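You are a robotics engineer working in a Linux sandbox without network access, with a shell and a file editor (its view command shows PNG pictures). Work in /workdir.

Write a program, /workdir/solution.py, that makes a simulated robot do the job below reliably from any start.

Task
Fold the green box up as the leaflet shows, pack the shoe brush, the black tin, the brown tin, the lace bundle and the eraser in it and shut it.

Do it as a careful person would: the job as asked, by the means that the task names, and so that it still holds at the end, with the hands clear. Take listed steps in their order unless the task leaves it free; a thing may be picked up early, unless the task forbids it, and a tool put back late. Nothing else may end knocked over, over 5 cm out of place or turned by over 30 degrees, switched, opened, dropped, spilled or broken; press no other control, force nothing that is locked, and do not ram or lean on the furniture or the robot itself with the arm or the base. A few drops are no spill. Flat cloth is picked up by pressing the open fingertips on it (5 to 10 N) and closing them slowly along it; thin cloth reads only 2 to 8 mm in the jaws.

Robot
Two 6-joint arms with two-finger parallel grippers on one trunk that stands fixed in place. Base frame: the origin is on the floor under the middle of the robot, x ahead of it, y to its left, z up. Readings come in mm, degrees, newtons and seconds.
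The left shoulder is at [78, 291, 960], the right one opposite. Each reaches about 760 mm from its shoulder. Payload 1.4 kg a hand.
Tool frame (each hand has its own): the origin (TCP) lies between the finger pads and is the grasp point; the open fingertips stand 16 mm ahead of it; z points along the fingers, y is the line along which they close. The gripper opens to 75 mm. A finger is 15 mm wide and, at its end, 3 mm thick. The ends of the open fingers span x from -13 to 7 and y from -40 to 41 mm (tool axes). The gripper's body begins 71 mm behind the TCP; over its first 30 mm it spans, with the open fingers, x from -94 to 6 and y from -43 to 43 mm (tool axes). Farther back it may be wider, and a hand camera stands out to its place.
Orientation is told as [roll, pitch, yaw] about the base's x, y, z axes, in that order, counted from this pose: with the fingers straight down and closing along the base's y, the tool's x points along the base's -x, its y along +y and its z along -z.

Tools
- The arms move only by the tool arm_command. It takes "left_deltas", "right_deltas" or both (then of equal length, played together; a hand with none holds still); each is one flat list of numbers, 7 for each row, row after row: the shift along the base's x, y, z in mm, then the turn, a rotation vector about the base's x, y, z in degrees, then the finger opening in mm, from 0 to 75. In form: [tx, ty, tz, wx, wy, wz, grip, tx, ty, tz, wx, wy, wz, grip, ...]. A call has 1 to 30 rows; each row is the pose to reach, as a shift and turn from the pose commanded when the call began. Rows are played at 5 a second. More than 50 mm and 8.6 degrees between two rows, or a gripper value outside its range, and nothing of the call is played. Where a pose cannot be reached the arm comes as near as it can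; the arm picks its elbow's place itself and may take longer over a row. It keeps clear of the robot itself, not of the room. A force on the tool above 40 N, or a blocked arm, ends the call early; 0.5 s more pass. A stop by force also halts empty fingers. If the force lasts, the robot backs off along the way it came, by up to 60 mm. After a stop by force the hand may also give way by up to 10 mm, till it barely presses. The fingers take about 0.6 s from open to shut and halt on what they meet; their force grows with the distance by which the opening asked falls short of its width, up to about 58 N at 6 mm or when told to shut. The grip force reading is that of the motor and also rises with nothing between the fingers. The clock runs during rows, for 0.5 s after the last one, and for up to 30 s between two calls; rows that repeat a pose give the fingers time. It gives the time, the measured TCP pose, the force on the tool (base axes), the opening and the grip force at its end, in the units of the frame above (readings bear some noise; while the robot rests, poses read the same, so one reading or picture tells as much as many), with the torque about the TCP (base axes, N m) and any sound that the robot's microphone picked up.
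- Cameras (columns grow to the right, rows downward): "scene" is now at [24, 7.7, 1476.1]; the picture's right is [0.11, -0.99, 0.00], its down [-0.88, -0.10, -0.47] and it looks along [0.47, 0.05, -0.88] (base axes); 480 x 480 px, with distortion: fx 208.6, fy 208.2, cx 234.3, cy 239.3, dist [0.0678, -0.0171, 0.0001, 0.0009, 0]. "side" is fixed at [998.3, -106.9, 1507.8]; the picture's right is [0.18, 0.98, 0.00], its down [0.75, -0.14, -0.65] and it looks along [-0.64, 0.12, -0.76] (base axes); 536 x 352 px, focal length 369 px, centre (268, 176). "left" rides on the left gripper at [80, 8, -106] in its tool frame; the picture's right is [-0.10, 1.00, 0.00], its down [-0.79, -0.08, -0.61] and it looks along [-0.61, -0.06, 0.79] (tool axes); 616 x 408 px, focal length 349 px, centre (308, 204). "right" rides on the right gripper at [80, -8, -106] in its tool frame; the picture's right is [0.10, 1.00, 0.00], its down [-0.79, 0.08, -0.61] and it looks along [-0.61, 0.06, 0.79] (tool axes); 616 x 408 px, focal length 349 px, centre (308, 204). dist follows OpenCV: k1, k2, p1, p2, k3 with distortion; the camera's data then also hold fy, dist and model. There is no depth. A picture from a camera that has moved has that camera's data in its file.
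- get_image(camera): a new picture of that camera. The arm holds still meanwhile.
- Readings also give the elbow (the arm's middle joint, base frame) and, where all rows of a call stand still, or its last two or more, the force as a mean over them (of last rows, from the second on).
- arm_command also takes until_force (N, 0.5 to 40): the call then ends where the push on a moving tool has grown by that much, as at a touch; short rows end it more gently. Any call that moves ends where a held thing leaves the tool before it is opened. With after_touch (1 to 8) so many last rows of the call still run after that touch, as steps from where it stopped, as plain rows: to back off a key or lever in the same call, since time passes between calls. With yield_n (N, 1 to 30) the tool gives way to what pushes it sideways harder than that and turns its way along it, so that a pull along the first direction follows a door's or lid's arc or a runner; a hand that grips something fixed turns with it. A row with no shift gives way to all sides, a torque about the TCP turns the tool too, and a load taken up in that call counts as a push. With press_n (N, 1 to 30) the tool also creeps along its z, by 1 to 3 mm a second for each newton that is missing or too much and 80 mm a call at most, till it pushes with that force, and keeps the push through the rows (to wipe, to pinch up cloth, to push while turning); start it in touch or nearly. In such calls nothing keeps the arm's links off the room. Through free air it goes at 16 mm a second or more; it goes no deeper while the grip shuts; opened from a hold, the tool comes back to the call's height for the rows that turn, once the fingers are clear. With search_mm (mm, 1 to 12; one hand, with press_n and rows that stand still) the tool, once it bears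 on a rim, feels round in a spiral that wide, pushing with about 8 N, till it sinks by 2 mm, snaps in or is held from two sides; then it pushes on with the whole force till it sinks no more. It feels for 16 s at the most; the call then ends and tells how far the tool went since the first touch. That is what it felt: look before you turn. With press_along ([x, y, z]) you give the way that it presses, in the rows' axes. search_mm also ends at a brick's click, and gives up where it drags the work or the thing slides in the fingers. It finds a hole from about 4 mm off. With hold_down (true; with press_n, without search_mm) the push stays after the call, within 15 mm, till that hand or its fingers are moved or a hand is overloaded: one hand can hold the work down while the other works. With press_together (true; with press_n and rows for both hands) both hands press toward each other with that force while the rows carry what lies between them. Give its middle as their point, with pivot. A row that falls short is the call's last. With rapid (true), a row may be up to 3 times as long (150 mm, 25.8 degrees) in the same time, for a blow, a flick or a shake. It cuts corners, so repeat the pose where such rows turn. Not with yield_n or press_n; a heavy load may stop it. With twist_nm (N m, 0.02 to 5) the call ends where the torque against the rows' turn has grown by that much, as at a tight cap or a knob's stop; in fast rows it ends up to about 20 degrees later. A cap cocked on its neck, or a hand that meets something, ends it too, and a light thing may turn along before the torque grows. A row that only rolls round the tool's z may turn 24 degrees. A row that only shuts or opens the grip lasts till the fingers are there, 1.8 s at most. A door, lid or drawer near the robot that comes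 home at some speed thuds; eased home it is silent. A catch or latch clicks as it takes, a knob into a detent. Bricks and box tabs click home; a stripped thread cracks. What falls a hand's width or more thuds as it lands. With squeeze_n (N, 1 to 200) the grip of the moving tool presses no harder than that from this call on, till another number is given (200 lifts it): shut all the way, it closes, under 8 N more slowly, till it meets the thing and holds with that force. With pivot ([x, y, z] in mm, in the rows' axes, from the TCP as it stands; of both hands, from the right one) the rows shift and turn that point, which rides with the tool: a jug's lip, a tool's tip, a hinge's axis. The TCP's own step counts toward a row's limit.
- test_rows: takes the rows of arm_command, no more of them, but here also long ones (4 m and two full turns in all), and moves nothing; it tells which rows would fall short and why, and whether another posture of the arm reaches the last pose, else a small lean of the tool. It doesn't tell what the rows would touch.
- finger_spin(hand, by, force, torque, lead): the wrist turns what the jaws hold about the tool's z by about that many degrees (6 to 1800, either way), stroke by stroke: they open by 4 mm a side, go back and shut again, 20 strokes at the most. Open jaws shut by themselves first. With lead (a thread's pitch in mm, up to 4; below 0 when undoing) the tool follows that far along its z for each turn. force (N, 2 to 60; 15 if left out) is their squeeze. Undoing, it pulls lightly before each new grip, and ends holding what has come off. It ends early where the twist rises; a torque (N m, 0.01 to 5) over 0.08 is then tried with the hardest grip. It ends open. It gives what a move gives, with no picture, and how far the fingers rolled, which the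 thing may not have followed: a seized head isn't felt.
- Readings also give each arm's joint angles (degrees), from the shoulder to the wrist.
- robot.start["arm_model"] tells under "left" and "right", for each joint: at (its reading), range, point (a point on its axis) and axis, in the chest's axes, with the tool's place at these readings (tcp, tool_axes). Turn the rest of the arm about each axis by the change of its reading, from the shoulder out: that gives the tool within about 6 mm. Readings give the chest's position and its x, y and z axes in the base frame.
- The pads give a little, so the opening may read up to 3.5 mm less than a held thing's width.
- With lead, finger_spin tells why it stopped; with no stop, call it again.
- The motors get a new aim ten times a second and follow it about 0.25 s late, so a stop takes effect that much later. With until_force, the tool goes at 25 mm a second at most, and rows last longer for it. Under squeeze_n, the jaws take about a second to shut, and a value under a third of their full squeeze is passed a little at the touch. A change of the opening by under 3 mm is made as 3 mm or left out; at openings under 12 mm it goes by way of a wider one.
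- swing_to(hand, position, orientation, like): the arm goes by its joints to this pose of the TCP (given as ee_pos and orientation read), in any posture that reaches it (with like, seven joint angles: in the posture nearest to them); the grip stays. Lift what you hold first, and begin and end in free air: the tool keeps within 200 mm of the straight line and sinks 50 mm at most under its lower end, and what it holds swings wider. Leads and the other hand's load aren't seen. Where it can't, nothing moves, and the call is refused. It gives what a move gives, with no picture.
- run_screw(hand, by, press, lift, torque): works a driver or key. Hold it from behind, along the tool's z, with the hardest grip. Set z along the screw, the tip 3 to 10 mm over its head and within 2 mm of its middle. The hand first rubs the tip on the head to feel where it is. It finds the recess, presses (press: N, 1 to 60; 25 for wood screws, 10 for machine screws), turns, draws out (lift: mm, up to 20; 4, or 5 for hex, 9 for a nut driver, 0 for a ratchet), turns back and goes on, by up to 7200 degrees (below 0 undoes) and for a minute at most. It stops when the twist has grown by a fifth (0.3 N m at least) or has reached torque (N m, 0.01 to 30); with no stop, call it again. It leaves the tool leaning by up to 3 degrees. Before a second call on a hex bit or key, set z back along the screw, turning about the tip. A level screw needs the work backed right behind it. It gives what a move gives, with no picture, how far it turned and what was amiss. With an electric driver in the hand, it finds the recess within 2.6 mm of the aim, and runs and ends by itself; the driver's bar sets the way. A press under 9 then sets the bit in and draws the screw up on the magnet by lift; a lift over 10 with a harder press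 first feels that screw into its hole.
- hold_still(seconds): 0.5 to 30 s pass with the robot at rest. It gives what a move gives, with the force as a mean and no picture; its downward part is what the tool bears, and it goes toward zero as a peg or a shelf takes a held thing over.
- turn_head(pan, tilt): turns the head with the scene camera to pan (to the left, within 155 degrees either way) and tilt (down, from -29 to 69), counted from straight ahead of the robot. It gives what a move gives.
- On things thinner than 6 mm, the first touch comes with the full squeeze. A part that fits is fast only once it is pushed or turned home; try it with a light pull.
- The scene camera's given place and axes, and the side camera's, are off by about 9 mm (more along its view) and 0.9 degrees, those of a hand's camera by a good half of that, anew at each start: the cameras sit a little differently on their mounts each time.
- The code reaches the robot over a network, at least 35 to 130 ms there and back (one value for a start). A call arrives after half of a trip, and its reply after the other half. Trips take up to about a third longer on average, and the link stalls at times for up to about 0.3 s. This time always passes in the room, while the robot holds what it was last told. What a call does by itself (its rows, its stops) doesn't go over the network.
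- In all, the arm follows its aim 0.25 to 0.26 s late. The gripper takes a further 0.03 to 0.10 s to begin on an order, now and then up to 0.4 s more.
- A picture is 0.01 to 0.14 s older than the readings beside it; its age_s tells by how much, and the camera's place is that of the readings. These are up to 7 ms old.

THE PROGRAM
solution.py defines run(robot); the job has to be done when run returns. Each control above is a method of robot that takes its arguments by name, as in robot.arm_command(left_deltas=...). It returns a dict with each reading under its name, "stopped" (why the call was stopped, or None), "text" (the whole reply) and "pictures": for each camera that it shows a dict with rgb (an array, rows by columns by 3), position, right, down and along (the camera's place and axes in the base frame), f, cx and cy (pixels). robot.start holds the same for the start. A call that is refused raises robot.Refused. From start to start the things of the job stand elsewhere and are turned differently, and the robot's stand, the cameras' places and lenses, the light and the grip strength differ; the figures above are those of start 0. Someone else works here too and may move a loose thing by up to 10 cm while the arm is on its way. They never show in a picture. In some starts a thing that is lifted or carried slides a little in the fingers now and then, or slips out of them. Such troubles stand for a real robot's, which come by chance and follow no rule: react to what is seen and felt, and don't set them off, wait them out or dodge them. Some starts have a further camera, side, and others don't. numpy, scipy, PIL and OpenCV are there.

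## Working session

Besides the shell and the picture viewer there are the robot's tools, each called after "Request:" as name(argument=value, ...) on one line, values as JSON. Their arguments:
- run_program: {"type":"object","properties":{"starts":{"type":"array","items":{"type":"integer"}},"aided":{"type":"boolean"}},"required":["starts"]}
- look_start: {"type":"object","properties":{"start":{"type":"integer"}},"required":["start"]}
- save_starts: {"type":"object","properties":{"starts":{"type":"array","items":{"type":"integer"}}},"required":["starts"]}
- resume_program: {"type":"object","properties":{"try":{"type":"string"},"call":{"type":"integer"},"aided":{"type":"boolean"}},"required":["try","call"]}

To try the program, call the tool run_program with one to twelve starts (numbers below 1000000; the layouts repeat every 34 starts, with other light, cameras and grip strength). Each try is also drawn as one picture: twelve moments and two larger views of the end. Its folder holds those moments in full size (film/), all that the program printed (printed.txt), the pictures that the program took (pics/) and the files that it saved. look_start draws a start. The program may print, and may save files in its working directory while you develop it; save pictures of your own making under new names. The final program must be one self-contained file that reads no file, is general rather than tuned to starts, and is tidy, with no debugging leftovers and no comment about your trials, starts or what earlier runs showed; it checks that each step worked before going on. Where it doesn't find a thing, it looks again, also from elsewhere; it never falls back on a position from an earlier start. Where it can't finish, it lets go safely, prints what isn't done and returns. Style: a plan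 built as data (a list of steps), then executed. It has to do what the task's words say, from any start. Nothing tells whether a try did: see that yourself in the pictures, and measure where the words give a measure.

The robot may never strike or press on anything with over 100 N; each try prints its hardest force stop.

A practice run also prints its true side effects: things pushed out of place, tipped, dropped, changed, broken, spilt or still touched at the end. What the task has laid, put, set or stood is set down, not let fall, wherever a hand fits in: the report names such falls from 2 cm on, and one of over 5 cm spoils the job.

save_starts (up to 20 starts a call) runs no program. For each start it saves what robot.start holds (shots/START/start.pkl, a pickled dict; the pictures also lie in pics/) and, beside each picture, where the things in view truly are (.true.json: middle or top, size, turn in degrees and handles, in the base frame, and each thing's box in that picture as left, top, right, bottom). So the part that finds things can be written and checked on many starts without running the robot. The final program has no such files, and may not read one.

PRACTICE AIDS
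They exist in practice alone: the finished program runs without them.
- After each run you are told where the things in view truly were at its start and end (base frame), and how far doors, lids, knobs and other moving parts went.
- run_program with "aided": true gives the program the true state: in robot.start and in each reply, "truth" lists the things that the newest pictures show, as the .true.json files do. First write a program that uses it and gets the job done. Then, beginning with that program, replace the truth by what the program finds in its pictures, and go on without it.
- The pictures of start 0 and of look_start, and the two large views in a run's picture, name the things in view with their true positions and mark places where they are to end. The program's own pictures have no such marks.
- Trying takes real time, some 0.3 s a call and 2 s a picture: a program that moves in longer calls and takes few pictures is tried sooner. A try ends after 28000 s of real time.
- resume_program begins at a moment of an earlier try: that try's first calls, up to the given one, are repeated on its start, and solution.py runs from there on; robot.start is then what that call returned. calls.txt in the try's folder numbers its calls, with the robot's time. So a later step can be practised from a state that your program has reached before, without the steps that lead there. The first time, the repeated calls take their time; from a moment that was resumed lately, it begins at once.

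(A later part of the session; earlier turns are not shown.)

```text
truly, parts that move: green box left side turns from 90 (shut) to 0 (open) degrees: 0 at the start, 0 to 147 on the way, 89.6 at the end; green box front wall turns from 90 (shut) to 0 (open) degrees: -0 at the start, -0.1 to 90.7 on the way, 89.5 at the end; green box left front ear turns from 90 (shut) to 0 (open) degrees: -0 at the start, -28.3 to 145.4 on the way, 89.6 at the end; green box back wall turns from 90 (shut) to 0 (open) degrees: -0 at the start, -0.7 to 87.6 on the way, 87.6 at the end; green box left back ear turns from 90 (shut) to 0 (open) degrees: 0 at the start, -28.2 to 145.9 on the way, 89.5 at the end; green box wall top turns from 90 (shut) to 0 (open) degrees: -0 at the start, -0 to 98.4 on the way, 87.8 at the end; green box inner wall turns from 90 (shut) to 0 (open) degrees: -0 at the start, -0.9 to 108.7 on the way, 91.5 at the end; green box right side turns from 90 (shut) to 0 (open) degrees: -0 at the start, -0 to 152 on the way, 89.6 at the end
fold the right wing in: the box has been moved
fold the left wing in: a move was cut short: a pose is out of reach
t=1657 real=3134

start 49: the program ran to its end; ended at 2969 s after 1315 calls; force stops 0; side effects: none; picture: runs/085_start49/film.png
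truly, at the start (base frame, mm): green box middle [284.0, 300.0, 741.0], turned 30.0 degrees; shoe brush middle [572.0, 39.0, 760.0], turned -38.0 degrees; green box inside top [283.0, 302.0, 743.0], turned 30.0 degrees; black tin middle [595.0, 142.0, 759.0], turned -38.0 degrees; brown tin middle [666.0, 86.0, 759.0], turned -38.0 degrees; lace bundle middle [479.0, -15.0, 758.0], turned -38.0 degrees; eraser middle [556.0, -75.0, 759.0], turned -38.0 degrees; yellow left-foot shoe last middle [466.0, -592.0, 1074.0], turned 141.0 degrees; green box right side middle [395.0, 365.0, 741.0], turned to 0.0 degrees (shut 90.0, open 0.0); green box front wall middle [344.0, 198.0, 741.0], turned to -0.0 degrees (shut 90.0, open 0.0); green box back wall middle [225.0, 402.0, 741.0], turned to -0.0 degrees (shut 90.0, open 0.0); green box wall top middle [359.0, 172.0, 741.0], turned to -0.0 degrees (shut 90.0, open 0.0); yellow right-foot shoe last middle [557.0, -501.0, 1074.0], turned 144.0 degrees; green box right front ear middle [454.0, 263.0, 741.0], turned to -0.0 degrees (shut 90.0, open 0.0); green box left side middle [174.0, 236.0, 741.0], turned to 0.0 degrees (shut 90.0, open 0.0); green box right back ear middle [336.0, 466.0, 741.0], turned to 0.0 degrees (shut 90.0, open 0.0)
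truly, at the end (base frame, mm): green box middle [305.0, 165.0, 741.0], turned -23.0 degrees; shoe brush middle [288.0, 107.0, 754.0], turned -30.0 degrees; green box inside top [305.0, 166.0, 743.0], turned -23.0 degrees; black tin middle [308.0, 147.0, 753.0], turned -29.0 degrees; brown tin middle [261.0, 183.0, 753.0], turned -45.0 degrees; lace bundle middle [226.0, 203.0, 752.0], turned -112.0 degrees; eraser middle [224.0, 137.0, 753.0], turned -22.0 degrees; green box left lid wing middle [270.0, 320.0, 851.0], turned to 103.2 degrees (shut 90.0, open 0.0); green box lid flap middle [358.0, 291.0, 939.0], turned to 76.2 degrees (shut 90.0, open 0.0); green box lid middle [363.0, 303.0, 846.0], turned to 64.4 degrees (shut 90.0, open 0.0); green box left back ear middle [272.0, 274.0, 769.0], turned to 90.1 degrees (shut 90.0, open 0.0); yellow right-foot shoe last middle [557.0, -501.0, 1074.0], turned 144.0 degrees; green box back wall middle [350.0, 272.0, 751.0], turned to 20.0 degrees (shut 90.0, open 0.0); green box left side middle [211.0, 204.0, 768.0], turned to 88.9 degrees (shut 90.0, open 0.0); green box right lid wing middle [443.0, 247.0, 851.0], turned to 94.2 degrees (shut 90.0, open 0.0); yellow duster middle [299.0, 737.0, 756.0], its own corners [[337.0, 842.0, 741.0], [398.0, 744.0, 741.0], [377.0, 673.0, 771.0], [217.0, 661.0, 741.0]], 36% lying open
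truly, parts that move: green box right side turns from 90 (shut) to 0 (open) degrees: 0 at the start, 0 to 146.9 on the way, 88.9 at the end; green box front wall turns from 90 (shut) to 0 (open) degrees: -0 at the start, -0 to 90.8 on the way, 89.5 at the end; green box back wall turns from 90 (shut) to 0 (open) degrees: -0 at the start, -0.4 to 80.3 on the way, 20 at the end; green box wall top turns from 90 (shut) to 0 (open) degrees: -0 at the start, -0 to 89.6 on the way, 84.6 at the end; green box right front ear turns from 90 (shut) to 0 (open) degrees: -0 at the start, -28 to 138.5 on the way, 89.6 at the end; green box left side turns from 90 (shut) to 0 (open) degrees: 0 at the start, 0 to 147 on the way, 88.9 at the end; green box right back ear turns from 90 (shut) to 0 (open) degrees: 0 at the start, -28 to 172 on the way, 103.5 at the end; green box lid turns from 90 (shut) to 0 (open) degrees: 0 at the start, -0.9 to 111.4 on the way, 64.4 at the end
shut the lid: the lid does not follow the fingers
shut the lid: the lid does not follow the fingers
shut the lid: the lid does not follow the fingers
shut the lid: the box has been moved
Stopped: could not shut the lid. Not done: shut the lid.
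t=2969 real=5978

start 52: the program ran to its end; ended at 1880 s after 887 calls; force stops 0; side effects: none; picture: runs/085_start52/film.png
truly, at the start (base frame, mm): green box middle [284.0, 136.0, 741.0], turned 44.0 degrees; shoe brush middle [586.0, -142.0, 760.0], turned 148.0 degrees; green box inside top [283.0, 138.0, 743.0], turned 44.0 degrees; black tin middle [573.0, -246.0, 759.0], turned 148.0 degrees; brown tin middle [497.0, -198.0, 759.0], turned 148.0 degrees; lace bundle middle [673.0, -78.0, 758.0], turned 148.0 degrees; eraser middle [590.0, -26.0, 759.0], turned 148.0 degrees; green box left side middle [192.0, 47.0, 741.0], turned to 0.0 degrees (shut 90.0, open 0.0); green box front wall middle [367.0, 52.0, 741.0], turned to -0.0 degrees (shut 90.0, open 0.0); green box left front ear middle [275.0, -37.0, 741.0], turned to -0.0 degrees (shut 90.0, open 0.0); green box wall top middle [388.0, 31.0, 741.0], turned to -0.0 degrees (shut 90.0, open 0.0); green box back wall middle [201.0, 221.0, 741.0], turned to -0.0 degrees (shut 90.0, open 0.0); green box inner wall middle [408.0, 10.0, 741.0], turned to -0.0 degrees (shut 90.0, open 0.0); green box right side middle [376.0, 226.0, 741.0], turned to 0.0 degrees (shut 90.0, open 0.0); green box right front ear middle [458.0, 142.0, 741.0], turned to -0.0 degrees (shut 90.0, open 0.0); green box right back ear middle [293.0, 310.0, 741.0], turned to 0.0 degrees (shut 90.0, open 0.0)
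truly, at the end (base frame, mm): green box middle [408.0, 68.0, 741.0], turned 0.0 degrees; shoe brush middle [392.0, 30.0, 754.0], turned 175.0 degrees; green box inside top [408.0, 69.0, 743.0], turned 0.0 degrees; black tin middle [366.0, 104.0, 753.0], turned 127.0 degrees; brown tin middle [434.0, 71.0, 753.0], turned 48.0 degrees; lace bundle middle [483.0, 47.0, 752.0], turned 88.0 degrees; eraser middle [476.0, 124.0, 753.0], turned 178.0 degrees; yellow duster middle [299.0, 595.0, 756.0], its own corners [[337.0, 701.0, 741.0], [398.0, 603.0, 741.0], [378.0, 531.0, 771.0], [217.0, 519.0, 741.0]], 36% lying open; box leaflet middle [528.0, 336.0, 873.0], turned -34.0 degrees; red flannel middle [115.0, 689.0, 758.0], its own corners [[39.0, 687.0, 741.0], [137.0, 632.0, 741.0], [243.0, 711.0, 741.0], [76.0, 807.0, 741.0]], 35% lying open; green box left back ear middle [337.0, 157.0, 768.0], turned to 89.5 degrees (shut 90.0, open 0.0); green box back wall middle [409.0, 160.0, 768.0], turned to 87.6 degrees (shut 90.0, open 0.0); yellow right-foot shoe last middle [557.0, -642.0, 1074.0], turned 144.0 degrees; yellow left-foot shoe last middle [465.0, -734.0, 1074.0], turned 141.0 degrees; green box right back ear middle [481.0, 156.0, 768.0], turned to 89.5 degrees (shut 90.0, open 0.0); green box left front ear middle [335.0, -20.0, 768.0], turned to 89.6 degrees (shut 90.0, open 0.0)
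truly, parts that move: green box left side turns from 90 (shut) to 0 (open) degrees: 0 at the start, 0 to 147.1 on the way, 89.6 at the end; green box front wall turns from 90 (shut) to 0 (open) degrees: -0 at the start, -0 to 90.6 on the way, 89.5 at the end; green box left front ear turns from 90 (shut) to 0 (open) degrees: -0 at the start, -28.6 to 145.5 on the way, 89.6 at the end; green box wall top turns from 90 (shut) to 0 (open) degrees: -0 at the start, -0 to 98.5 on the way, 86.5 at the end; green box back wall turns from 90 (shut) to 0 (open) degrees: -0 at the start, -1.6 to 87.6 on the way, 87.6 at the end; green box inner wall turns from 90 (shut) to 0 (open) degrees: -0 at the start, -0 to 111.1 on the way, 92.8 at the end; green box right side turns from 90 (shut) to 0 (open) degrees: 0 at the start, 0 to 147.3 on the way, 89.6 at the end; green box right front ear turns from 90 (shut) to 0 (open) degrees: -0 at the start, -29.9 to 145.5 on the way, 89.6 at the end
t=1880 real=3634

start 55: the program ran to its end; ended at 2047 s after 973 calls; force stops 0; side effects: none; picture: runs/085_start55/film.png
truly, at the start (base frame, mm): green box middle [316.0, 191.0, 741.0], turned 45.0 degrees; shoe brush middle [597.0, -79.0, 760.0], turned -57.0 degrees; green box inside top [314.0, 192.0, 743.0], turned 45.0 degrees; black tin middle [653.0, 10.0, 759.0], turned -57.0 degrees; brown tin middle [701.0, -66.0, 759.0], turned -57.0 degrees; lace bundle middle [491.0, -99.0, 758.0], turned -57.0 degrees; eraser middle [544.0, -182.0, 759.0], turned -57.0 degrees; green box front wall middle [399.0, 108.0, 741.0], turned to -0.0 degrees (shut 90.0, open 0.0); green box wall top middle [420.0, 87.0, 741.0], turned to -0.0 degrees (shut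 90.0, open 0.0); green box right side middle [406.0, 282.0, 741.0], turned to 0.0 degrees (shut 90.0, open 0.0); green box inner wall middle [441.0, 66.0, 741.0], turned to -0.0 degrees (shut 90.0, open 0.0); green box right front ear middle [489.0, 199.0, 741.0], turned to -0.0 degrees (shut 90.0, open 0.0); green box left side middle [225.0, 100.0, 741.0], turned to 0.0 degrees (shut 90.0, open 0.0); green box left front ear middle [308.0, 17.0, 741.0], turned to -0.0 degrees (shut 90.0, open 0.0); green box back wall middle [232.0, 275.0, 741.0], turned to -0.0 degrees (shut 90.0, open 0.0); green box right back ear middle [323.0, 365.0, 741.0], turned to 0.0 degrees (shut 90.0, open 0.0)
truly, at the end (base frame, mm): green box middle [391.0, 62.0, 741.0], turned 127.0 degrees; shoe brush middle [434.0, 68.0, 754.0], turned -51.0 degrees; green box inside top [389.0, 61.0, 743.0], turned 127.0 degrees; black tin middle [397.0, 1.0, 753.0], turned 38.0 degrees; brown tin middle [367.0, 55.0, 753.0], turned -81.0 degrees; lace bundle middle [316.0, 87.0, 752.0], turned 37.0 degrees; eraser middle [385.0, 131.0, 753.0], turned 126.0 degrees; yellow duster middle [335.0, 631.0, 756.0], its own corners [[373.0, 736.0, 741.0], [434.0, 638.0, 741.0], [413.0, 566.0, 771.0], [253.0, 555.0, 741.0]], 36% lying open; red flannel middle [151.0, 725.0, 758.0], its own corners [[74.0, 722.0, 741.0], [172.0, 668.0, 741.0], [278.0, 746.0, 741.0], [111.0, 842.0, 741.0]], 35% lying open; yellow left-foot shoe last middle [501.0, -698.0, 1074.0], turned 141.0 degrees; green box right side middle [330.0, 143.0, 768.0], turned to 90.3 degrees (shut 90.0, open 0.0); green box right lid wing middle [330.0, 137.0, 772.0], turned to 93.2 degrees (shut 90.0, open 0.0); yellow right-foot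 shoe last middle [592.0, -607.0, 1074.0], turned 144.0 degrees; green box right front ear middle [418.0, 173.0, 768.0], turned to 89.6 degrees (shut 90.0, open 0.0); green box left back ear middle [363.0, -49.0, 768.0], turned to 89.5 degrees (shut 90.0, open 0.0); box leaflet middle [600.0, 405.0, 873.0], turned -43.0 degrees
truly, parts that move: green box front wall turns from 90 (shut) to 0 (open) degrees: -0 at the start, -0.2 to 92.2 on the way, 89.5 at the end; green box wall top turns from 90 (shut) to 0 (open) degrees: -0 at the start, -0.2 to 98.5 on the way, 86.5 at the end; green box right side turns from 90 (shut) to 0 (open) degrees: 0 at the start, 0 to 155.9 on the way, 90.3 at the end; green box inner wall turns from 90 (shut) to 0 (open) degrees: -0 at the start, -0 to 110.1 on the way, 92.7 at the end; green box right front ear turns from 90 (shut) to 0 (open) degrees: -0 at the start, -59.5 to 145.5 on the way, 89.6 at the end; green box left side turns from 90 (shut) to 0 (open) degrees: 0 at the start, 0 to 147 on the way, 89.6 at the end; green box left front ear turns from 90 (shut) to 0 (open) degrees: -0 at the start, -28.2 to 146.8 on the way, 89.6 at the end; green box back wall turns from 90 (shut) to 0 (open) degrees: -0 at the start, -1.4 to 87.7 on the way, 87.7 at the end
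fold the left front ear in: a move was cut short: a pose is out of reach
fold the left front ear in: a move was cut short: a pose is out of reach
fold the left front ear in: a move was cut short: a pose is out of reach
fold the left front ear in: a move was cut short: a pose is out of reach
t=2047 real=4082

start 56: the program ran to its end; ended at 1864 s after 873 calls; force stops 0; side effects: none; picture: runs/085_start56/film.png
truly, at the start (base frame, mm): green box middle [359.0, 224.0, 741.0], turned 34.0 degrees; shoe brush middle [605.0, -8.0, 760.0], turned -43.0 degrees; green box inside top [358.0, 225.0, 743.0], turned 34.0 degrees; black tin middle [637.0, 92.0, 759.0], turned -43.0 degrees; brown tin middle [703.0, 31.0, 759.0], turned -43.0 degrees; lace bundle middle [508.0, -55.0, 758.0], turned -43.0 degrees; eraser middle [580.0, -121.0, 759.0], turned -43.0 degrees; green box front wall middle [425.0, 126.0, 741.0], turned to -0.0 degrees (shut 90.0, open 0.0); green box left side middle [252.0, 152.0, 741.0], turned to 0.0 degrees (shut 90.0, open 0.0); green box wall top middle [442.0, 101.0, 741.0], turned to -0.0 degrees (shut 90.0, open 0.0); green box left front ear middle [318.0, 55.0, 741.0], turned to -0.0 degrees (shut 90.0, open 0.0); green box inner wall middle [458.0, 77.0, 741.0], turned to -0.0 degrees (shut 90.0, open 0.0); green box back wall middle [292.0, 322.0, 741.0], turned to -0.0 degrees (shut 90.0, open 0.0); green box right side middle [465.0, 296.0, 741.0], turned to 0.0 degrees (shut 90.0, open 0.0); green box right front ear middle [531.0, 198.0, 741.0], turned to -0.0 degrees (shut 90.0, open 0.0); green box left back ear middle [187.0, 250.0, 741.0], turned to 0.0 degrees (shut 90.0, open 0.0)
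truly, at the end (base frame, mm): green box middle [387.0, 223.0, 741.0], turned -3.0 degrees; shoe brush middle [411.0, 188.0, 754.0], turned -2.0 degrees; green box inside top [388.0, 225.0, 743.0], turned -3.0 degrees; black tin middle [434.0, 259.0, 753.0], turned -92.0 degrees; brown tin middle [374.0, 250.0, 753.0], turned -55.0 degrees; lace bundle middle [322.0, 262.0, 752.0], turned 88.0 degrees; eraser middle [322.0, 192.0, 753.0], turned -5.0 degrees; green box left back ear middle [320.0, 315.0, 768.0], turned to 89.5 degrees (shut 90.0, open 0.0); green box back wall middle [392.0, 316.0, 768.0], turned to 87.7 degrees (shut 90.0, open 0.0); green box left lid wing middle [292.0, 232.0, 772.0], turned to 93.5 degrees (shut 90.0, open 0.0); green box left side middle [286.0, 228.0, 768.0], turned to 89.6 degrees (shut 90.0, open 0.0); yellow left-foot shoe last middle [501.0, -628.0, 1074.0], turned 141.0 degrees; green box lid middle [388.0, 230.0, 793.0], turned to 93.4 degrees (shut 90.0, open 0.0); yellow duster middle [335.0, 701.0, 756.0], its own corners [[373.0, 807.0, 741.0], [434.0, 709.0, 741.0], [413.0, 637.0, 771.0], [253.0, 625.0, 741.0]], 36% lying open; green box right back ear middle [464.0, 308.0, 768.0], turned to 89.5 degrees (shut 90.0, open 0.0); yellow right-foot shoe last middle [592.0, -536.0, 1074.0], turned 144.0 degrees
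truly, parts that move: green box front wall turns from 90 (shut) to 0 (open) degrees: -0 at the start, -0 to 90.6 on the way, 89.5 at the end; green box left side turns from 90 (shut) to 0 (open) degrees: 0 at the start, 0 to 147.1 on the way, 89.6 at the end; green box wall top turns from 90 (shut) to 0 (open) degrees: -0 at the start, -0 to 98.5 on the way, 89.6 at the end; green box left front ear turns from 90 (shut) to 0 (open) degrees: -0 at the start, -28.7 to 146.5 on the way, 89.6 at the end; green box inner wall turns from 90 (shut) to 0 (open) degrees: -0 at the start, -1.3 to 109.6 on the way, 89.7 at the end; green box back wall turns from 90 (shut) to 0 (open) degrees: -0 at the start, -1 to 87.7 on the way, 87.7 at the end; green box right side turns from 90 (shut) to 0 (open) degrees: 0 at the start, 0 to 148.1 on the way, 89.9 at the end; green box right front ear turns from 90 (shut) to 0 (open) degrees: -0 at the start, -33 to 145.1 on the way, 89.6 at the end
pack the lace bundle: the hands find no clear way
t=1864 real=3595

start 57: the program ran to its end; ended at 1676 s after 812 calls; force stops 0; side effects: none; picture: runs/085_start57/film.png
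truly, at the start (base frame, mm): green box middle [354.0, 249.0, 741.0], turned 80.0 degrees; shoe brush middle [593.0, -32.0, 760.0], turned -62.0 degrees; green box inside top [352.0, 249.0, 743.0], turned 80.0 degrees; black tin middle [657.0, 52.0, 759.0], turned -62.0 degrees; brown tin middle [698.0, -28.0, 759.0], turned -62.0 degrees; lace bundle middle [486.0, -44.0, 758.0], turned -62.0 degrees; eraser middle [532.0, -130.0, 759.0], turned -62.0 degrees; green box left side middle [332.0, 122.0, 741.0], turned to 0.0 degrees (shut 90.0, open 0.0); green box back wall middle [237.0, 268.0, 741.0], turned to -0.0 degrees (shut 90.0, open 0.0); green box left back ear middle [216.0, 142.0, 741.0], turned to 0.0 degrees (shut 90.0, open 0.0); green box front wall middle [470.0, 229.0, 741.0], turned to -0.0 degrees (shut 90.0, open 0.0); green box right side middle [375.0, 375.0, 741.0], turned to 0.0 degrees (shut 90.0, open 0.0); green box left front ear middle [448.0, 103.0, 741.0], turned to -0.0 degrees (shut 90.0, open 0.0); green box wall top middle [500.0, 224.0, 741.0], turned to -0.0 degrees (shut 90.0, open 0.0); green box right back ear middle [259.0, 394.0, 741.0], turned to 0.0 degrees (shut 90.0, open 0.0); green box inner wall middle [529.0, 219.0, 741.0], turned to -0.0 degrees (shut 90.0, open 0.0)
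truly, at the end (base frame, mm): green box middle [370.0, 208.0, 741.0], turned 20.0 degrees; shoe brush middle [361.0, 170.0, 754.0], turned -160.0 degrees; green box inside top [369.0, 210.0, 743.0], turned 20.0 degrees; black tin middle [304.0, 218.0, 753.0], turned -77.0 degrees; brown tin middle [361.0, 239.0, 753.0], turned -59.0 degrees; lace bundle middle [418.0, 276.0, 752.0], turned -68.0 degrees; eraser middle [444.0, 195.0, 753.0], turned 20.0 degrees; green box left back ear middle [272.0, 267.0, 768.0], turned to 89.5 degrees (shut 90.0, open 0.0); green box back wall middle [339.0, 296.0, 768.0], turned to 87.6 degrees (shut 90.0, open 0.0); green box right back ear middle [408.0, 316.0, 768.0], turned to 89.5 degrees (shut 90.0, open 0.0); green box lid middle [367.0, 215.0, 795.0], turned to 92.1 degrees (shut 90.0, open 0.0); yellow duster middle [335.0, 701.0, 756.0], its own corners [[373.0, 807.0, 741.0], [434.0, 709.0, 741.0], [413.0, 637.0, 771.0], [253.0, 625.0, 741.0]], 36% lying open; green box left lid wing middle [278.0, 179.0, 774.0], turned to 93.5 degrees (shut 90.0, open 0.0); green box left side middle [274.0, 174.0, 768.0], turned to 90.4 degrees (shut 90.0, open 0.0); box leaflet middle [573.0, 477.0, 873.0], turned -41.0 degrees; green box right lid wing middle [459.0, 244.0, 774.0], turned to 93.4 degrees (shut 90.0, open 0.0)
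truly, parts that move: green box left side turns from 90 (shut) to 0 (open) degrees: 0 at the start, 0 to 147.7 on the way, 90.4 at the end; green box back wall turns from 90 (shut) to 0 (open) degrees: -0 at the start, -1 to 87.6 on the way, 87.6 at the end; green box left back ear turns from 90 (shut) to 0 (open) degrees: 0 at the start, -31.3 to 147.2 on the way, 89.5 at the end; green box front wall turns from 90 (shut) to 0 (open) degrees: -0 at the start, -0 to 90.6 on the way, 89.5 at the end; green box right side turns from 90 (shut) to 0 (open) degrees: 0 at the start, 0 to 151.3 on the way, 89.6 at the end; green box left front ear turns from 90 (shut) to 0 (open) degrees: -0 at the start, -31.4 to 145.7 on the way, 89.6 at the end; green box wall top turns from 90 (shut) to 0 (open) degrees: -0 at the start, -0.6 to 98.5 on the way, 81.9 at the end; green box right back ear turns from 90 (shut) to 0 (open) degrees: 0 at the start, -46 to 134.3 on the way, 89.5 at the end
raise the front wall: the finger slipped off the card's edge
t=1676 real=3223

start 59: the program ran to its end; ended at 1754 s after 808 calls; force stops 0; side effects: none; picture: runs/085_start59/film.png
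truly, at the start (base frame, mm): green box middle [345.0, 99.0, 741.0], turned 52.0 degrees; shoe brush middle [574.0, -162.0, 760.0], turned -39.0 degrees; green box inside top [344.0, 100.0, 743.0], turned 52.0 degrees; black tin middle [598.0, -60.0, 759.0], turned -39.0 degrees; brown tin middle [669.0, -116.0, 759.0], turned -39.0 degrees; lace bundle middle [481.0, -215.0, 758.0], turned -39.0 degrees; eraser middle [557.0, -277.0, 759.0], turned -39.0 degrees; green box left side middle [267.0, -2.0, 741.0], turned to 0.0 degrees (shut 90.0, open 0.0); green box left back ear middle [174.0, 70.0, 741.0], turned to 0.0 degrees (shut 90.0, open 0.0); green box back wall middle [251.0, 171.0, 741.0], turned to -0.0 degrees (shut 90.0, open 0.0); green box left front ear middle [360.0, -74.0, 741.0], turned to -0.0 degrees (shut 90.0, open 0.0); green box front wall middle [439.0, 27.0, 741.0], turned to -0.0 degrees (shut 90.0, open 0.0); green box lid middle [162.0, 240.0, 741.0], turned to 0.0 degrees (shut 90.0, open 0.0); green box wall top middle [462.0, 9.0, 741.0], turned to -0.0 degrees (shut 90.0, open 0.0); green box right side middle [423.0, 201.0, 741.0], turned to 0.0 degrees (shut 90.0, open 0.0); green box right back ear middle [330.0, 272.0, 741.0], turned to 0.0 degrees (shut 90.0, open 0.0)
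truly, at the end (base frame, mm): green box middle [356.0, 1.0, 741.0], turned -25.0 degrees; shoe brush middle [324.0, -27.0, 754.0], turned -26.0 degrees; green box inside top [357.0, 3.0, 743.0], turned -25.0 degrees; black tin middle [318.0, 55.0, 753.0], turned 47.0 degrees; brown tin middle [381.0, 25.0, 753.0], turned 57.0 degrees; lace bundle middle [435.0, 10.0, 752.0], turned 65.0 degrees; eraser middle [404.0, -65.0, 753.0], turned -27.0 degrees; yellow duster middle [335.0, 560.0, 756.0], its own corners [[373.0, 665.0, 741.0], [434.0, 567.0, 741.0], [413.0, 496.0, 771.0], [253.0, 484.0, 741.0]], 36% lying open; red flannel middle [151.0, 654.0, 758.0], its own corners [[74.0, 651.0, 741.0], [172.0, 597.0, 741.0], [278.0, 676.0, 741.0], [111.0, 771.0, 741.0]], 35% lying open; green box wall top middle [319.0, -79.0, 795.0], turned to 81.8 degrees (shut 90.0, open 0.0); green box right front ear middle [384.0, -109.0, 768.0], turned to 89.6 degrees (shut 90.0, open 0.0); green box front wall middle [317.0, -82.0, 768.0], turned to 89.5 degrees (shut 90.0, open 0.0); green box inner wall middle [320.0, -75.0, 769.0], turned to 97.4 degrees (shut 90.0, open 0.0); green box lid flap middle [322.0, -71.0, 775.0], turned to 88.1 degrees (shut 90.0, open 0.0); green box left front ear middle [253.0, -48.0, 768.0], turned to 89.6 degrees (shut 90.0, open 0.0); green box left back ear middle [328.0, 112.0, 768.0], turned to 89.5 degrees (shut 90.0, open 0.0)
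truly, parts that move: green box left side turns from 90 (shut) to 0 (open) degrees: 0 at the start, 0 to 147.7 on the way, 89.7 at the end; green box left back ear turns from 90 (shut) to 0 (open) degrees: 0 at the start, -14.7 to 147.2 on the way, 89.5 at the end; green box back wall turns from 90 (shut) to 0 (open) degrees: -0 at the start, -1 to 87.6 on the way, 87.6 at the end; green box left front ear turns from 90 (shut) to 0 (open) degrees: -0 at the start, -31.5 to 145.6 on the way, 89.6 at the end; green box front wall turns from 90 (shut) to 0 (open) degrees: -0 at the start, -0 to 90.5 on the way, 89.5 at the end; green box lid turns from 90 (shut) to 0 (open) degrees: 0 at the start, -3.3 to 91.8 on the way, 91.5 at the end; green box wall top turns from 90 (shut) to 0 (open) degrees: -0 at the start, -0 to 98.5 on the way, 81.8 at the end; green box right side turns from 90 (shut) to 0 (open) degrees: 0 at the start, 0 to 152.7 on the way, 89.9 at the end
shut the lid: the lid does not follow the fingers
t=1754 real=3566

start 61: the program ran to its end; ended at 2278 s after 1087 calls; force stops 0; side effects: none; picture: runs/085_start61/film.png
truly, at the start (base frame, mm): green box middle [357.0, 279.0, 741.0], turned 64.0 degrees; shoe brush middle [596.0, 60.0, 760.0], turned -39.0 degrees; green box inside top [355.0, 280.0, 743.0], turned 64.0 degrees; black tin middle [621.0, 162.0, 759.0], turned -39.0 degrees; brown tin middle [691.0, 105.0, 759.0], turned -39.0 degrees; lace bundle middle [502.0, 8.0, 758.0], turned -39.0 degrees; eraser middle [578.0, -54.0, 759.0], turned -39.0 degrees; green box left side middle [301.0, 164.0, 741.0], turned to 0.0 degrees (shut 90.0, open 0.0); green box back wall middle [250.0, 331.0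, 741.0], turned to -0.0 degrees (shut 90.0, open 0.0); green box left back ear middle [195.0, 215.0, 741.0], turned to 0.0 degrees (shut 90.0, open 0.0); yellow left-foot shoe last middle [501.0, -557.0, 1074.0], turned 141.0 degrees; green box front wall middle [463.0, 227.0, 741.0], turned to -0.0 degrees (shut 90.0, open 0.0); green box left front ear middle [406.0, 112.0, 741.0], turned to -0.0 degrees (shut 90.0, open 0.0); green box wall top middle [490.0, 214.0, 741.0], turned to -0.0 degrees (shut 90.0, open 0.0); green box right side middle [413.0, 394.0, 741.0], turned to 0.0 degrees (shut 90.0, open 0.0); green box inner wall middle [516.0, 201.0, 741.0], turned to -0.0 degrees (shut 90.0, open 0.0)
truly, at the end (base frame, mm): green box middle [384.0, 198.0, 741.0], turned 20.0 degrees; shoe brush middle [372.0, 155.0, 754.0], turned -160.0 degrees; green box inside top [383.0, 200.0, 743.0], turned 20.0 degrees; black tin middle [322.0, 214.0, 753.0], turned 153.0 degrees; brown tin middle [384.0, 239.0, 753.0], turned -156.0 degrees; lace bundle middle [440.0, 266.0, 752.0], turned -70.0 degrees; eraser middle [459.0, 185.0, 753.0], turned 19.0 degrees; green box lid flap middle [336.0, 329.0, 962.0], turned to 68.5 degrees (shut 90.0, open 0.0); green box lid middle [335.0, 333.0, 865.0], turned to 33.1 degrees (shut 90.0, open 0.0); green box left lid wing middle [251.0, 281.0, 873.0], turned to 90.5 degrees (shut 90.0, open 0.0); green box right lid wing middle [433.0, 347.0, 873.0], turned to 90.2 degrees (shut 90.0, open 0.0); green box back wall middle [346.0, 302.0, 761.0], turned to 46.8 degrees (shut 90.0, open 0.0); green box left back ear middle [285.0, 257.0, 768.0], turned to 88.8 degrees (shut 90.0, open 0.0); green box right back ear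 middle [421.0, 308.0, 768.0], turned to 86.6 degrees (shut 90.0, open 0.0); yellow right-foot shoe last middle [593.0, -465.0, 1074.0], turned 144.0 degrees; green box left side middle [288.0, 164.0, 768.0], turned to 89.6 degrees (shut 90.0, open 0.0)
truly, parts that move: green box left side turns from 90 (shut) to 0 (open) degrees: 0 at the start, 0 to 150.8 on the way, 89.6 at the end; green box back wall turns from 90 (shut) to 0 (open) degrees: -0 at the start, -1.2 to 75.5 on the way, 46.8 at the end; green box left back ear turns from 90 (shut) to 0 (open) degrees: 0 at the start, -20.4 to 149.7 on the way, 88.8 at the end; green box front wall turns from 90 (shut) to 0 (open) degrees: -0 at the start, -0.1 to 91.1 on the way, 89.5 at the end; green box left front ear turns from 90 (shut) to 0 (open) degrees: -0 at the start, -44.6 to 139.6 on the way, 89.6 at the end; green box wall top turns from 90 (shut) to 0 (open) degrees: -0 at the start, -0.7 to 95.8 on the way, 87.4 at the end; green box right side turns from 90 (shut) to 0 (open) degrees: 0 at the start, 0 to 155.4 on the way, 89.6 at the end; green box inner wall turns from 90 (shut) to 0 (open) degrees: -0 at the start, -2.6 to 109.8 on the way, 91.8 at the end
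fold the left front ear in: a move was cut short: a pose is out of reach
raise the front wall: the finger slipped off the card's edge
raise the front wall: the finger slipped off the card's edge
fold the left back ear in: a move was cut short: stopped in row 5 (right hand): the arm was blocked (hand on s
pack the lace bundle: the left hand cannot reach that
shut the lid: the lid does not follow the fingers
shut the lid: the fingers did not get hold of the card
shut the lid: the lid does not follow the fingers
shut the lid: the lid does not follow the fingers
shut the lid: the lid does not follow the fingers
shut the lid: a move was cut short: stopped in row 6 (right hand): the arm was blocked (hand on something outs
shut the lid: the lid does not follow the fingers
shut the lid: the lid does not follow the fingers
Stopped: could not shut the lid. Not done: shut the lid.
t=2278 real=4243

start 62: the program ran to its end; ended at 1726 s after 826 calls; force stops 0; side effects: none; picture: runs/085_start62/film.png
truly, at the start (base frame, mm): green box middle [332.0, 198.0, 741.0], turned 38.0 degrees; shoe brush middle [600.0, -7.0, 760.0], turned -54.0 degrees; green box inside top [331.0, 200.0, 743.0], turned 38.0 degrees; black tin middle [650.0, 85.0, 759.0], turned -54.0 degrees; brown tin middle [703.0, 13.0, 759.0], turned -54.0 degrees; lace bundle middle [495.0, -34.0, 758.0], turned -54.0 degrees; eraser middle [553.0, -113.0, 759.0], turned -54.0 degrees; green box back wall middle [259.0, 291.0, 741.0], turned to -0.0 degrees (shut 90.0, open 0.0); green box right side middle [433.0, 278.0, 741.0], turned to 0.0 degrees (shut 90.0, open 0.0); green box front wall middle [406.0, 106.0, 741.0], turned to -0.0 degrees (shut 90.0, open 0.0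); green box left side middle [232.0, 119.0, 741.0], turned to 0.0 degrees (shut 90.0, open 0.0); green box wall top middle [424.0, 82.0, 741.0], turned to -0.0 degrees (shut 90.0, open 0.0); green box right back ear middle [360.0, 370.0, 741.0], turned to 0.0 degrees (shut 90.0, open 0.0); green box left back ear middle [159.0, 212.0, 741.0], turned to 0.0 degrees (shut 90.0, open 0.0); green box right front ear middle [506.0, 185.0, 741.0], turned to -0.0 degrees (shut 90.0, open 0.0); green box left front ear middle [305.0, 27.0, 741.0], turned to -0.0 degrees (shut 90.0, open 0.0)
truly, at the end (base frame, mm): green box middle [403.0, 175.0, 741.0], turned 2.0 degrees; shoe brush middle [383.0, 140.0, 754.0], turned 1.0 degrees; green box inside top [402.0, 176.0, 743.0], turned 2.0 degrees; black tin middle [347.0, 207.0, 753.0], turned 2.0 degrees; brown tin middle [416.0, 210.0, 753.0], turned -60.0 degrees; lace bundle middle [469.0, 218.0, 752.0], turned -88.0 degrees; eraser middle [465.0, 146.0, 753.0], turned 3.0 degrees; green box left back ear middle [328.0, 261.0, 768.0], turned to 89.5 degrees (shut 90.0, open 0.0); green box back wall middle [400.0, 267.0, 768.0], turned to 87.7 degrees (shut 90.0, open 0.0); yellow duster middle [334.0, 701.0, 756.0], its own corners [[372.0, 807.0, 741.0], [433.0, 709.0, 741.0], [413.0, 637.0, 771.0], [252.0, 625.0, 741.0]], 36% lying open; green box left lid wing middle [306.0, 176.0, 772.0], turned to 92.9 degrees (shut 90.0, open 0.0); green box left side middle [301.0, 172.0, 768.0], turned to 90.1 degrees (shut 90.0, open 0.0); green box lid middle [402.0, 182.0, 793.0], turned to 93.2 degrees (shut 90.0, open 0.0); green box right back ear middle [472.0, 265.0, 768.0], turned to 89.5 degrees (shut 90.0, open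 0.0); box leaflet middle [576.0, 469.0, 873.0], turned -51.0 degrees; red flannel middle [151.0, 795.0, 758.0], its own corners [[74.0, 793.0, 741.0], [172.0, 739.0, 741.0], [278.0, 817.0, 741.0], [111.0, 913.0, 741.0]], 35% lying open
truly, parts that move: green box back wall turns from 90 (shut) to 0 (open) degrees: -0 at the start, -1.1 to 87.7 on the way, 87.7 at the end; green box right side turns from 90 (shut) to 0 (open) degrees: 0 at the start, 0 to 151.1 on the way, 89.8 at the end; green box front wall turns from 90 (shut) to 0 (open) degrees: -0 at the start, -0 to 91.1 on the way, 89.5 at the end; green box left side turns from 90 (shut) to 0 (open) degrees: 0 at the start, 0 to 147.3 on the way, 90.1 at the end; green box wall top turns from 90 (shut) to 0 (open) degrees: -0 at the start, -0.1 to 86.5 on the way, 85.7 at the end; green box right back ear turns from 90 (shut) to 0 (open) degrees: 0 at the start, -44.4 to 137.2 on the way, 89.5 at the end; green box left back ear turns from 90 (shut) to 0 (open) degrees: 0 at the start, -13.7 to 147.4 on the way, 89.5 at the end; green box right front ear turns from 90 (shut) to 0 (open) degrees: -0 at the start, -44.5 to 146.8 on the way, 89.6 at the end
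t=1726 real=3339

start 65: the program ran to its end; ended at 1918 s after 915 calls; force stops 0; side effects: none; picture: runs/085_start65/film.png
truly, at the start (base frame, mm): green box middle [398.0, 189.0, 741.0], turned 49.0 degrees; shoe brush middle [585.0, -57.0, 760.0], turned -44.0 degrees; green box inside top [397.0, 190.0, 743.0], turned 49.0 degrees; black tin middle [618.0, 43.0, 759.0], turned -44.0 degrees; brown tin middle [683.0, -19.0, 759.0], turned -44.0 degrees; lace bundle middle [487.0, -101.0, 758.0], turned -44.0 degrees; eraser middle [558.0, -169.0, 759.0], turned -44.0 degrees; green box back wall middle [310.0, 267.0, 741.0], turned to -0.0 degrees (shut 90.0, open 0.0); green box right side middle [483.0, 285.0, 741.0], turned to 0.0 degrees (shut 90.0, open 0.0); green box left side middle [314.0, 93.0, 741.0], turned to 0.0 degrees (shut 90.0, open 0.0); green box front wall middle [487.0, 111.0, 741.0], turned to -0.0 degrees (shut 90.0, open 0.0); green box right back ear middle [395.0, 363.0, 741.0], turned to 0.0 degrees (shut 90.0, open 0.0); green box left back ear middle [226.0, 170.0, 741.0], turned to 0.0 degrees (shut 90.0, open 0.0); green box wall top middle [510.0, 91.0, 741.0], turned to -0.0 degrees (shut 90.0, open 0.0); green box right front ear middle [571.0, 207.0, 741.0], turned to -0.0 degrees (shut 90.0, open 0.0); green box left front ear middle [402.0, 15.0, 741.0], turned to -0.0 degrees (shut 90.0, open 0.0)
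truly, at the end (base frame, mm): green box middle [391.0, 112.0, 741.0], turned 121.0 degrees; shoe brush middle [405.0, 152.0, 754.0], turned -58.0 degrees; green box inside top [390.0, 112.0, 743.0], turned 121.0 degrees; black tin middle [332.0, 139.0, 753.0], turned -103.0 degrees; brown tin middle [370.0, 86.0, 753.0], turned 47.0 degrees; lace bundle middle [393.0, 28.0, 752.0], turned 31.0 degrees; eraser middle [459.0, 73.0, 753.0], turned 120.0 degrees; yellow duster middle [370.0, 666.0, 756.0], its own corners [[408.0, 771.0, 741.0], [469.0, 673.0, 741.0], [448.0, 602.0, 771.0], [288.0, 590.0, 741.0]], 36% lying open; green box right side middle [339.0, 199.0, 768.0], turned to 90.5 degrees (shut 90.0, open 0.0); green box right lid wing middle [339.0, 193.0, 774.0], turned to 91.7 degrees (shut 90.0, open 0.0); red flannel middle [186.0, 760.0, 758.0], its own corners [[110.0, 757.0, 741.0], [207.0, 703.0, 741.0], [314.0, 782.0, 741.0], [147.0, 878.0, 741.0]], 35% lying open; green box right front ear middle [430.0, 219.0, 768.0], turned to 89.6 degrees (shut 90.0, open 0.0); green box right back ear middle [279.0, 129.0, 768.0], turned to 89.5 degrees (shut 90.0, open 0.0); yellow left-foot shoe last middle [536.0, -663.0, 1074.0], turned 141.0 degrees; yellow right-foot shoe last middle [628.0, -572.0, 1074.0], turned 144.0 degrees; green box lid middle [385.0, 109.0, 795.0], turned to 92.0 degrees (shut 90.0, open 0.0)
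truly, parts that move: green box back wall turns from 90 (shut) to 0 (open) degrees: -0 at the start, -0.8 to 87.6 on the way, 87.6 at the end; green box right side turns from 90 (shut) to 0 (open) degrees: 0 at the start, 0 to 154.1 on the way, 90.5 at the end; green box left side turns from 90 (shut) to 0 (open) degrees: 0 at the start, 0 to 148.5 on the way, 90.2 at the end; green box front wall turns from 90 (shut) to 0 (open) degrees: -0 at the start, -0 to 90.5 on the way, 89.5 at the end; green box right back ear turns from 90 (shut) to 0 (open) degrees: 0 at the start, -55 to 150.1 on the way, 89.5 at the end; green box left back ear turns from 90 (shut) to 0 (open) degrees: 0 at the start, -16.8 to 148.1 on the way, 89.5 at the end; green box wall top turns from 90 (shut) to 0 (open) degrees: -0 at the start, -0.6 to 98.5 on the way, 89.5 at the end; green box right front ear turns from 90 (shut) to 0 (open) degrees: -0 at the start, -55 to 145.6 on the way, 89.6 at the end
t=1918 real=3821
```

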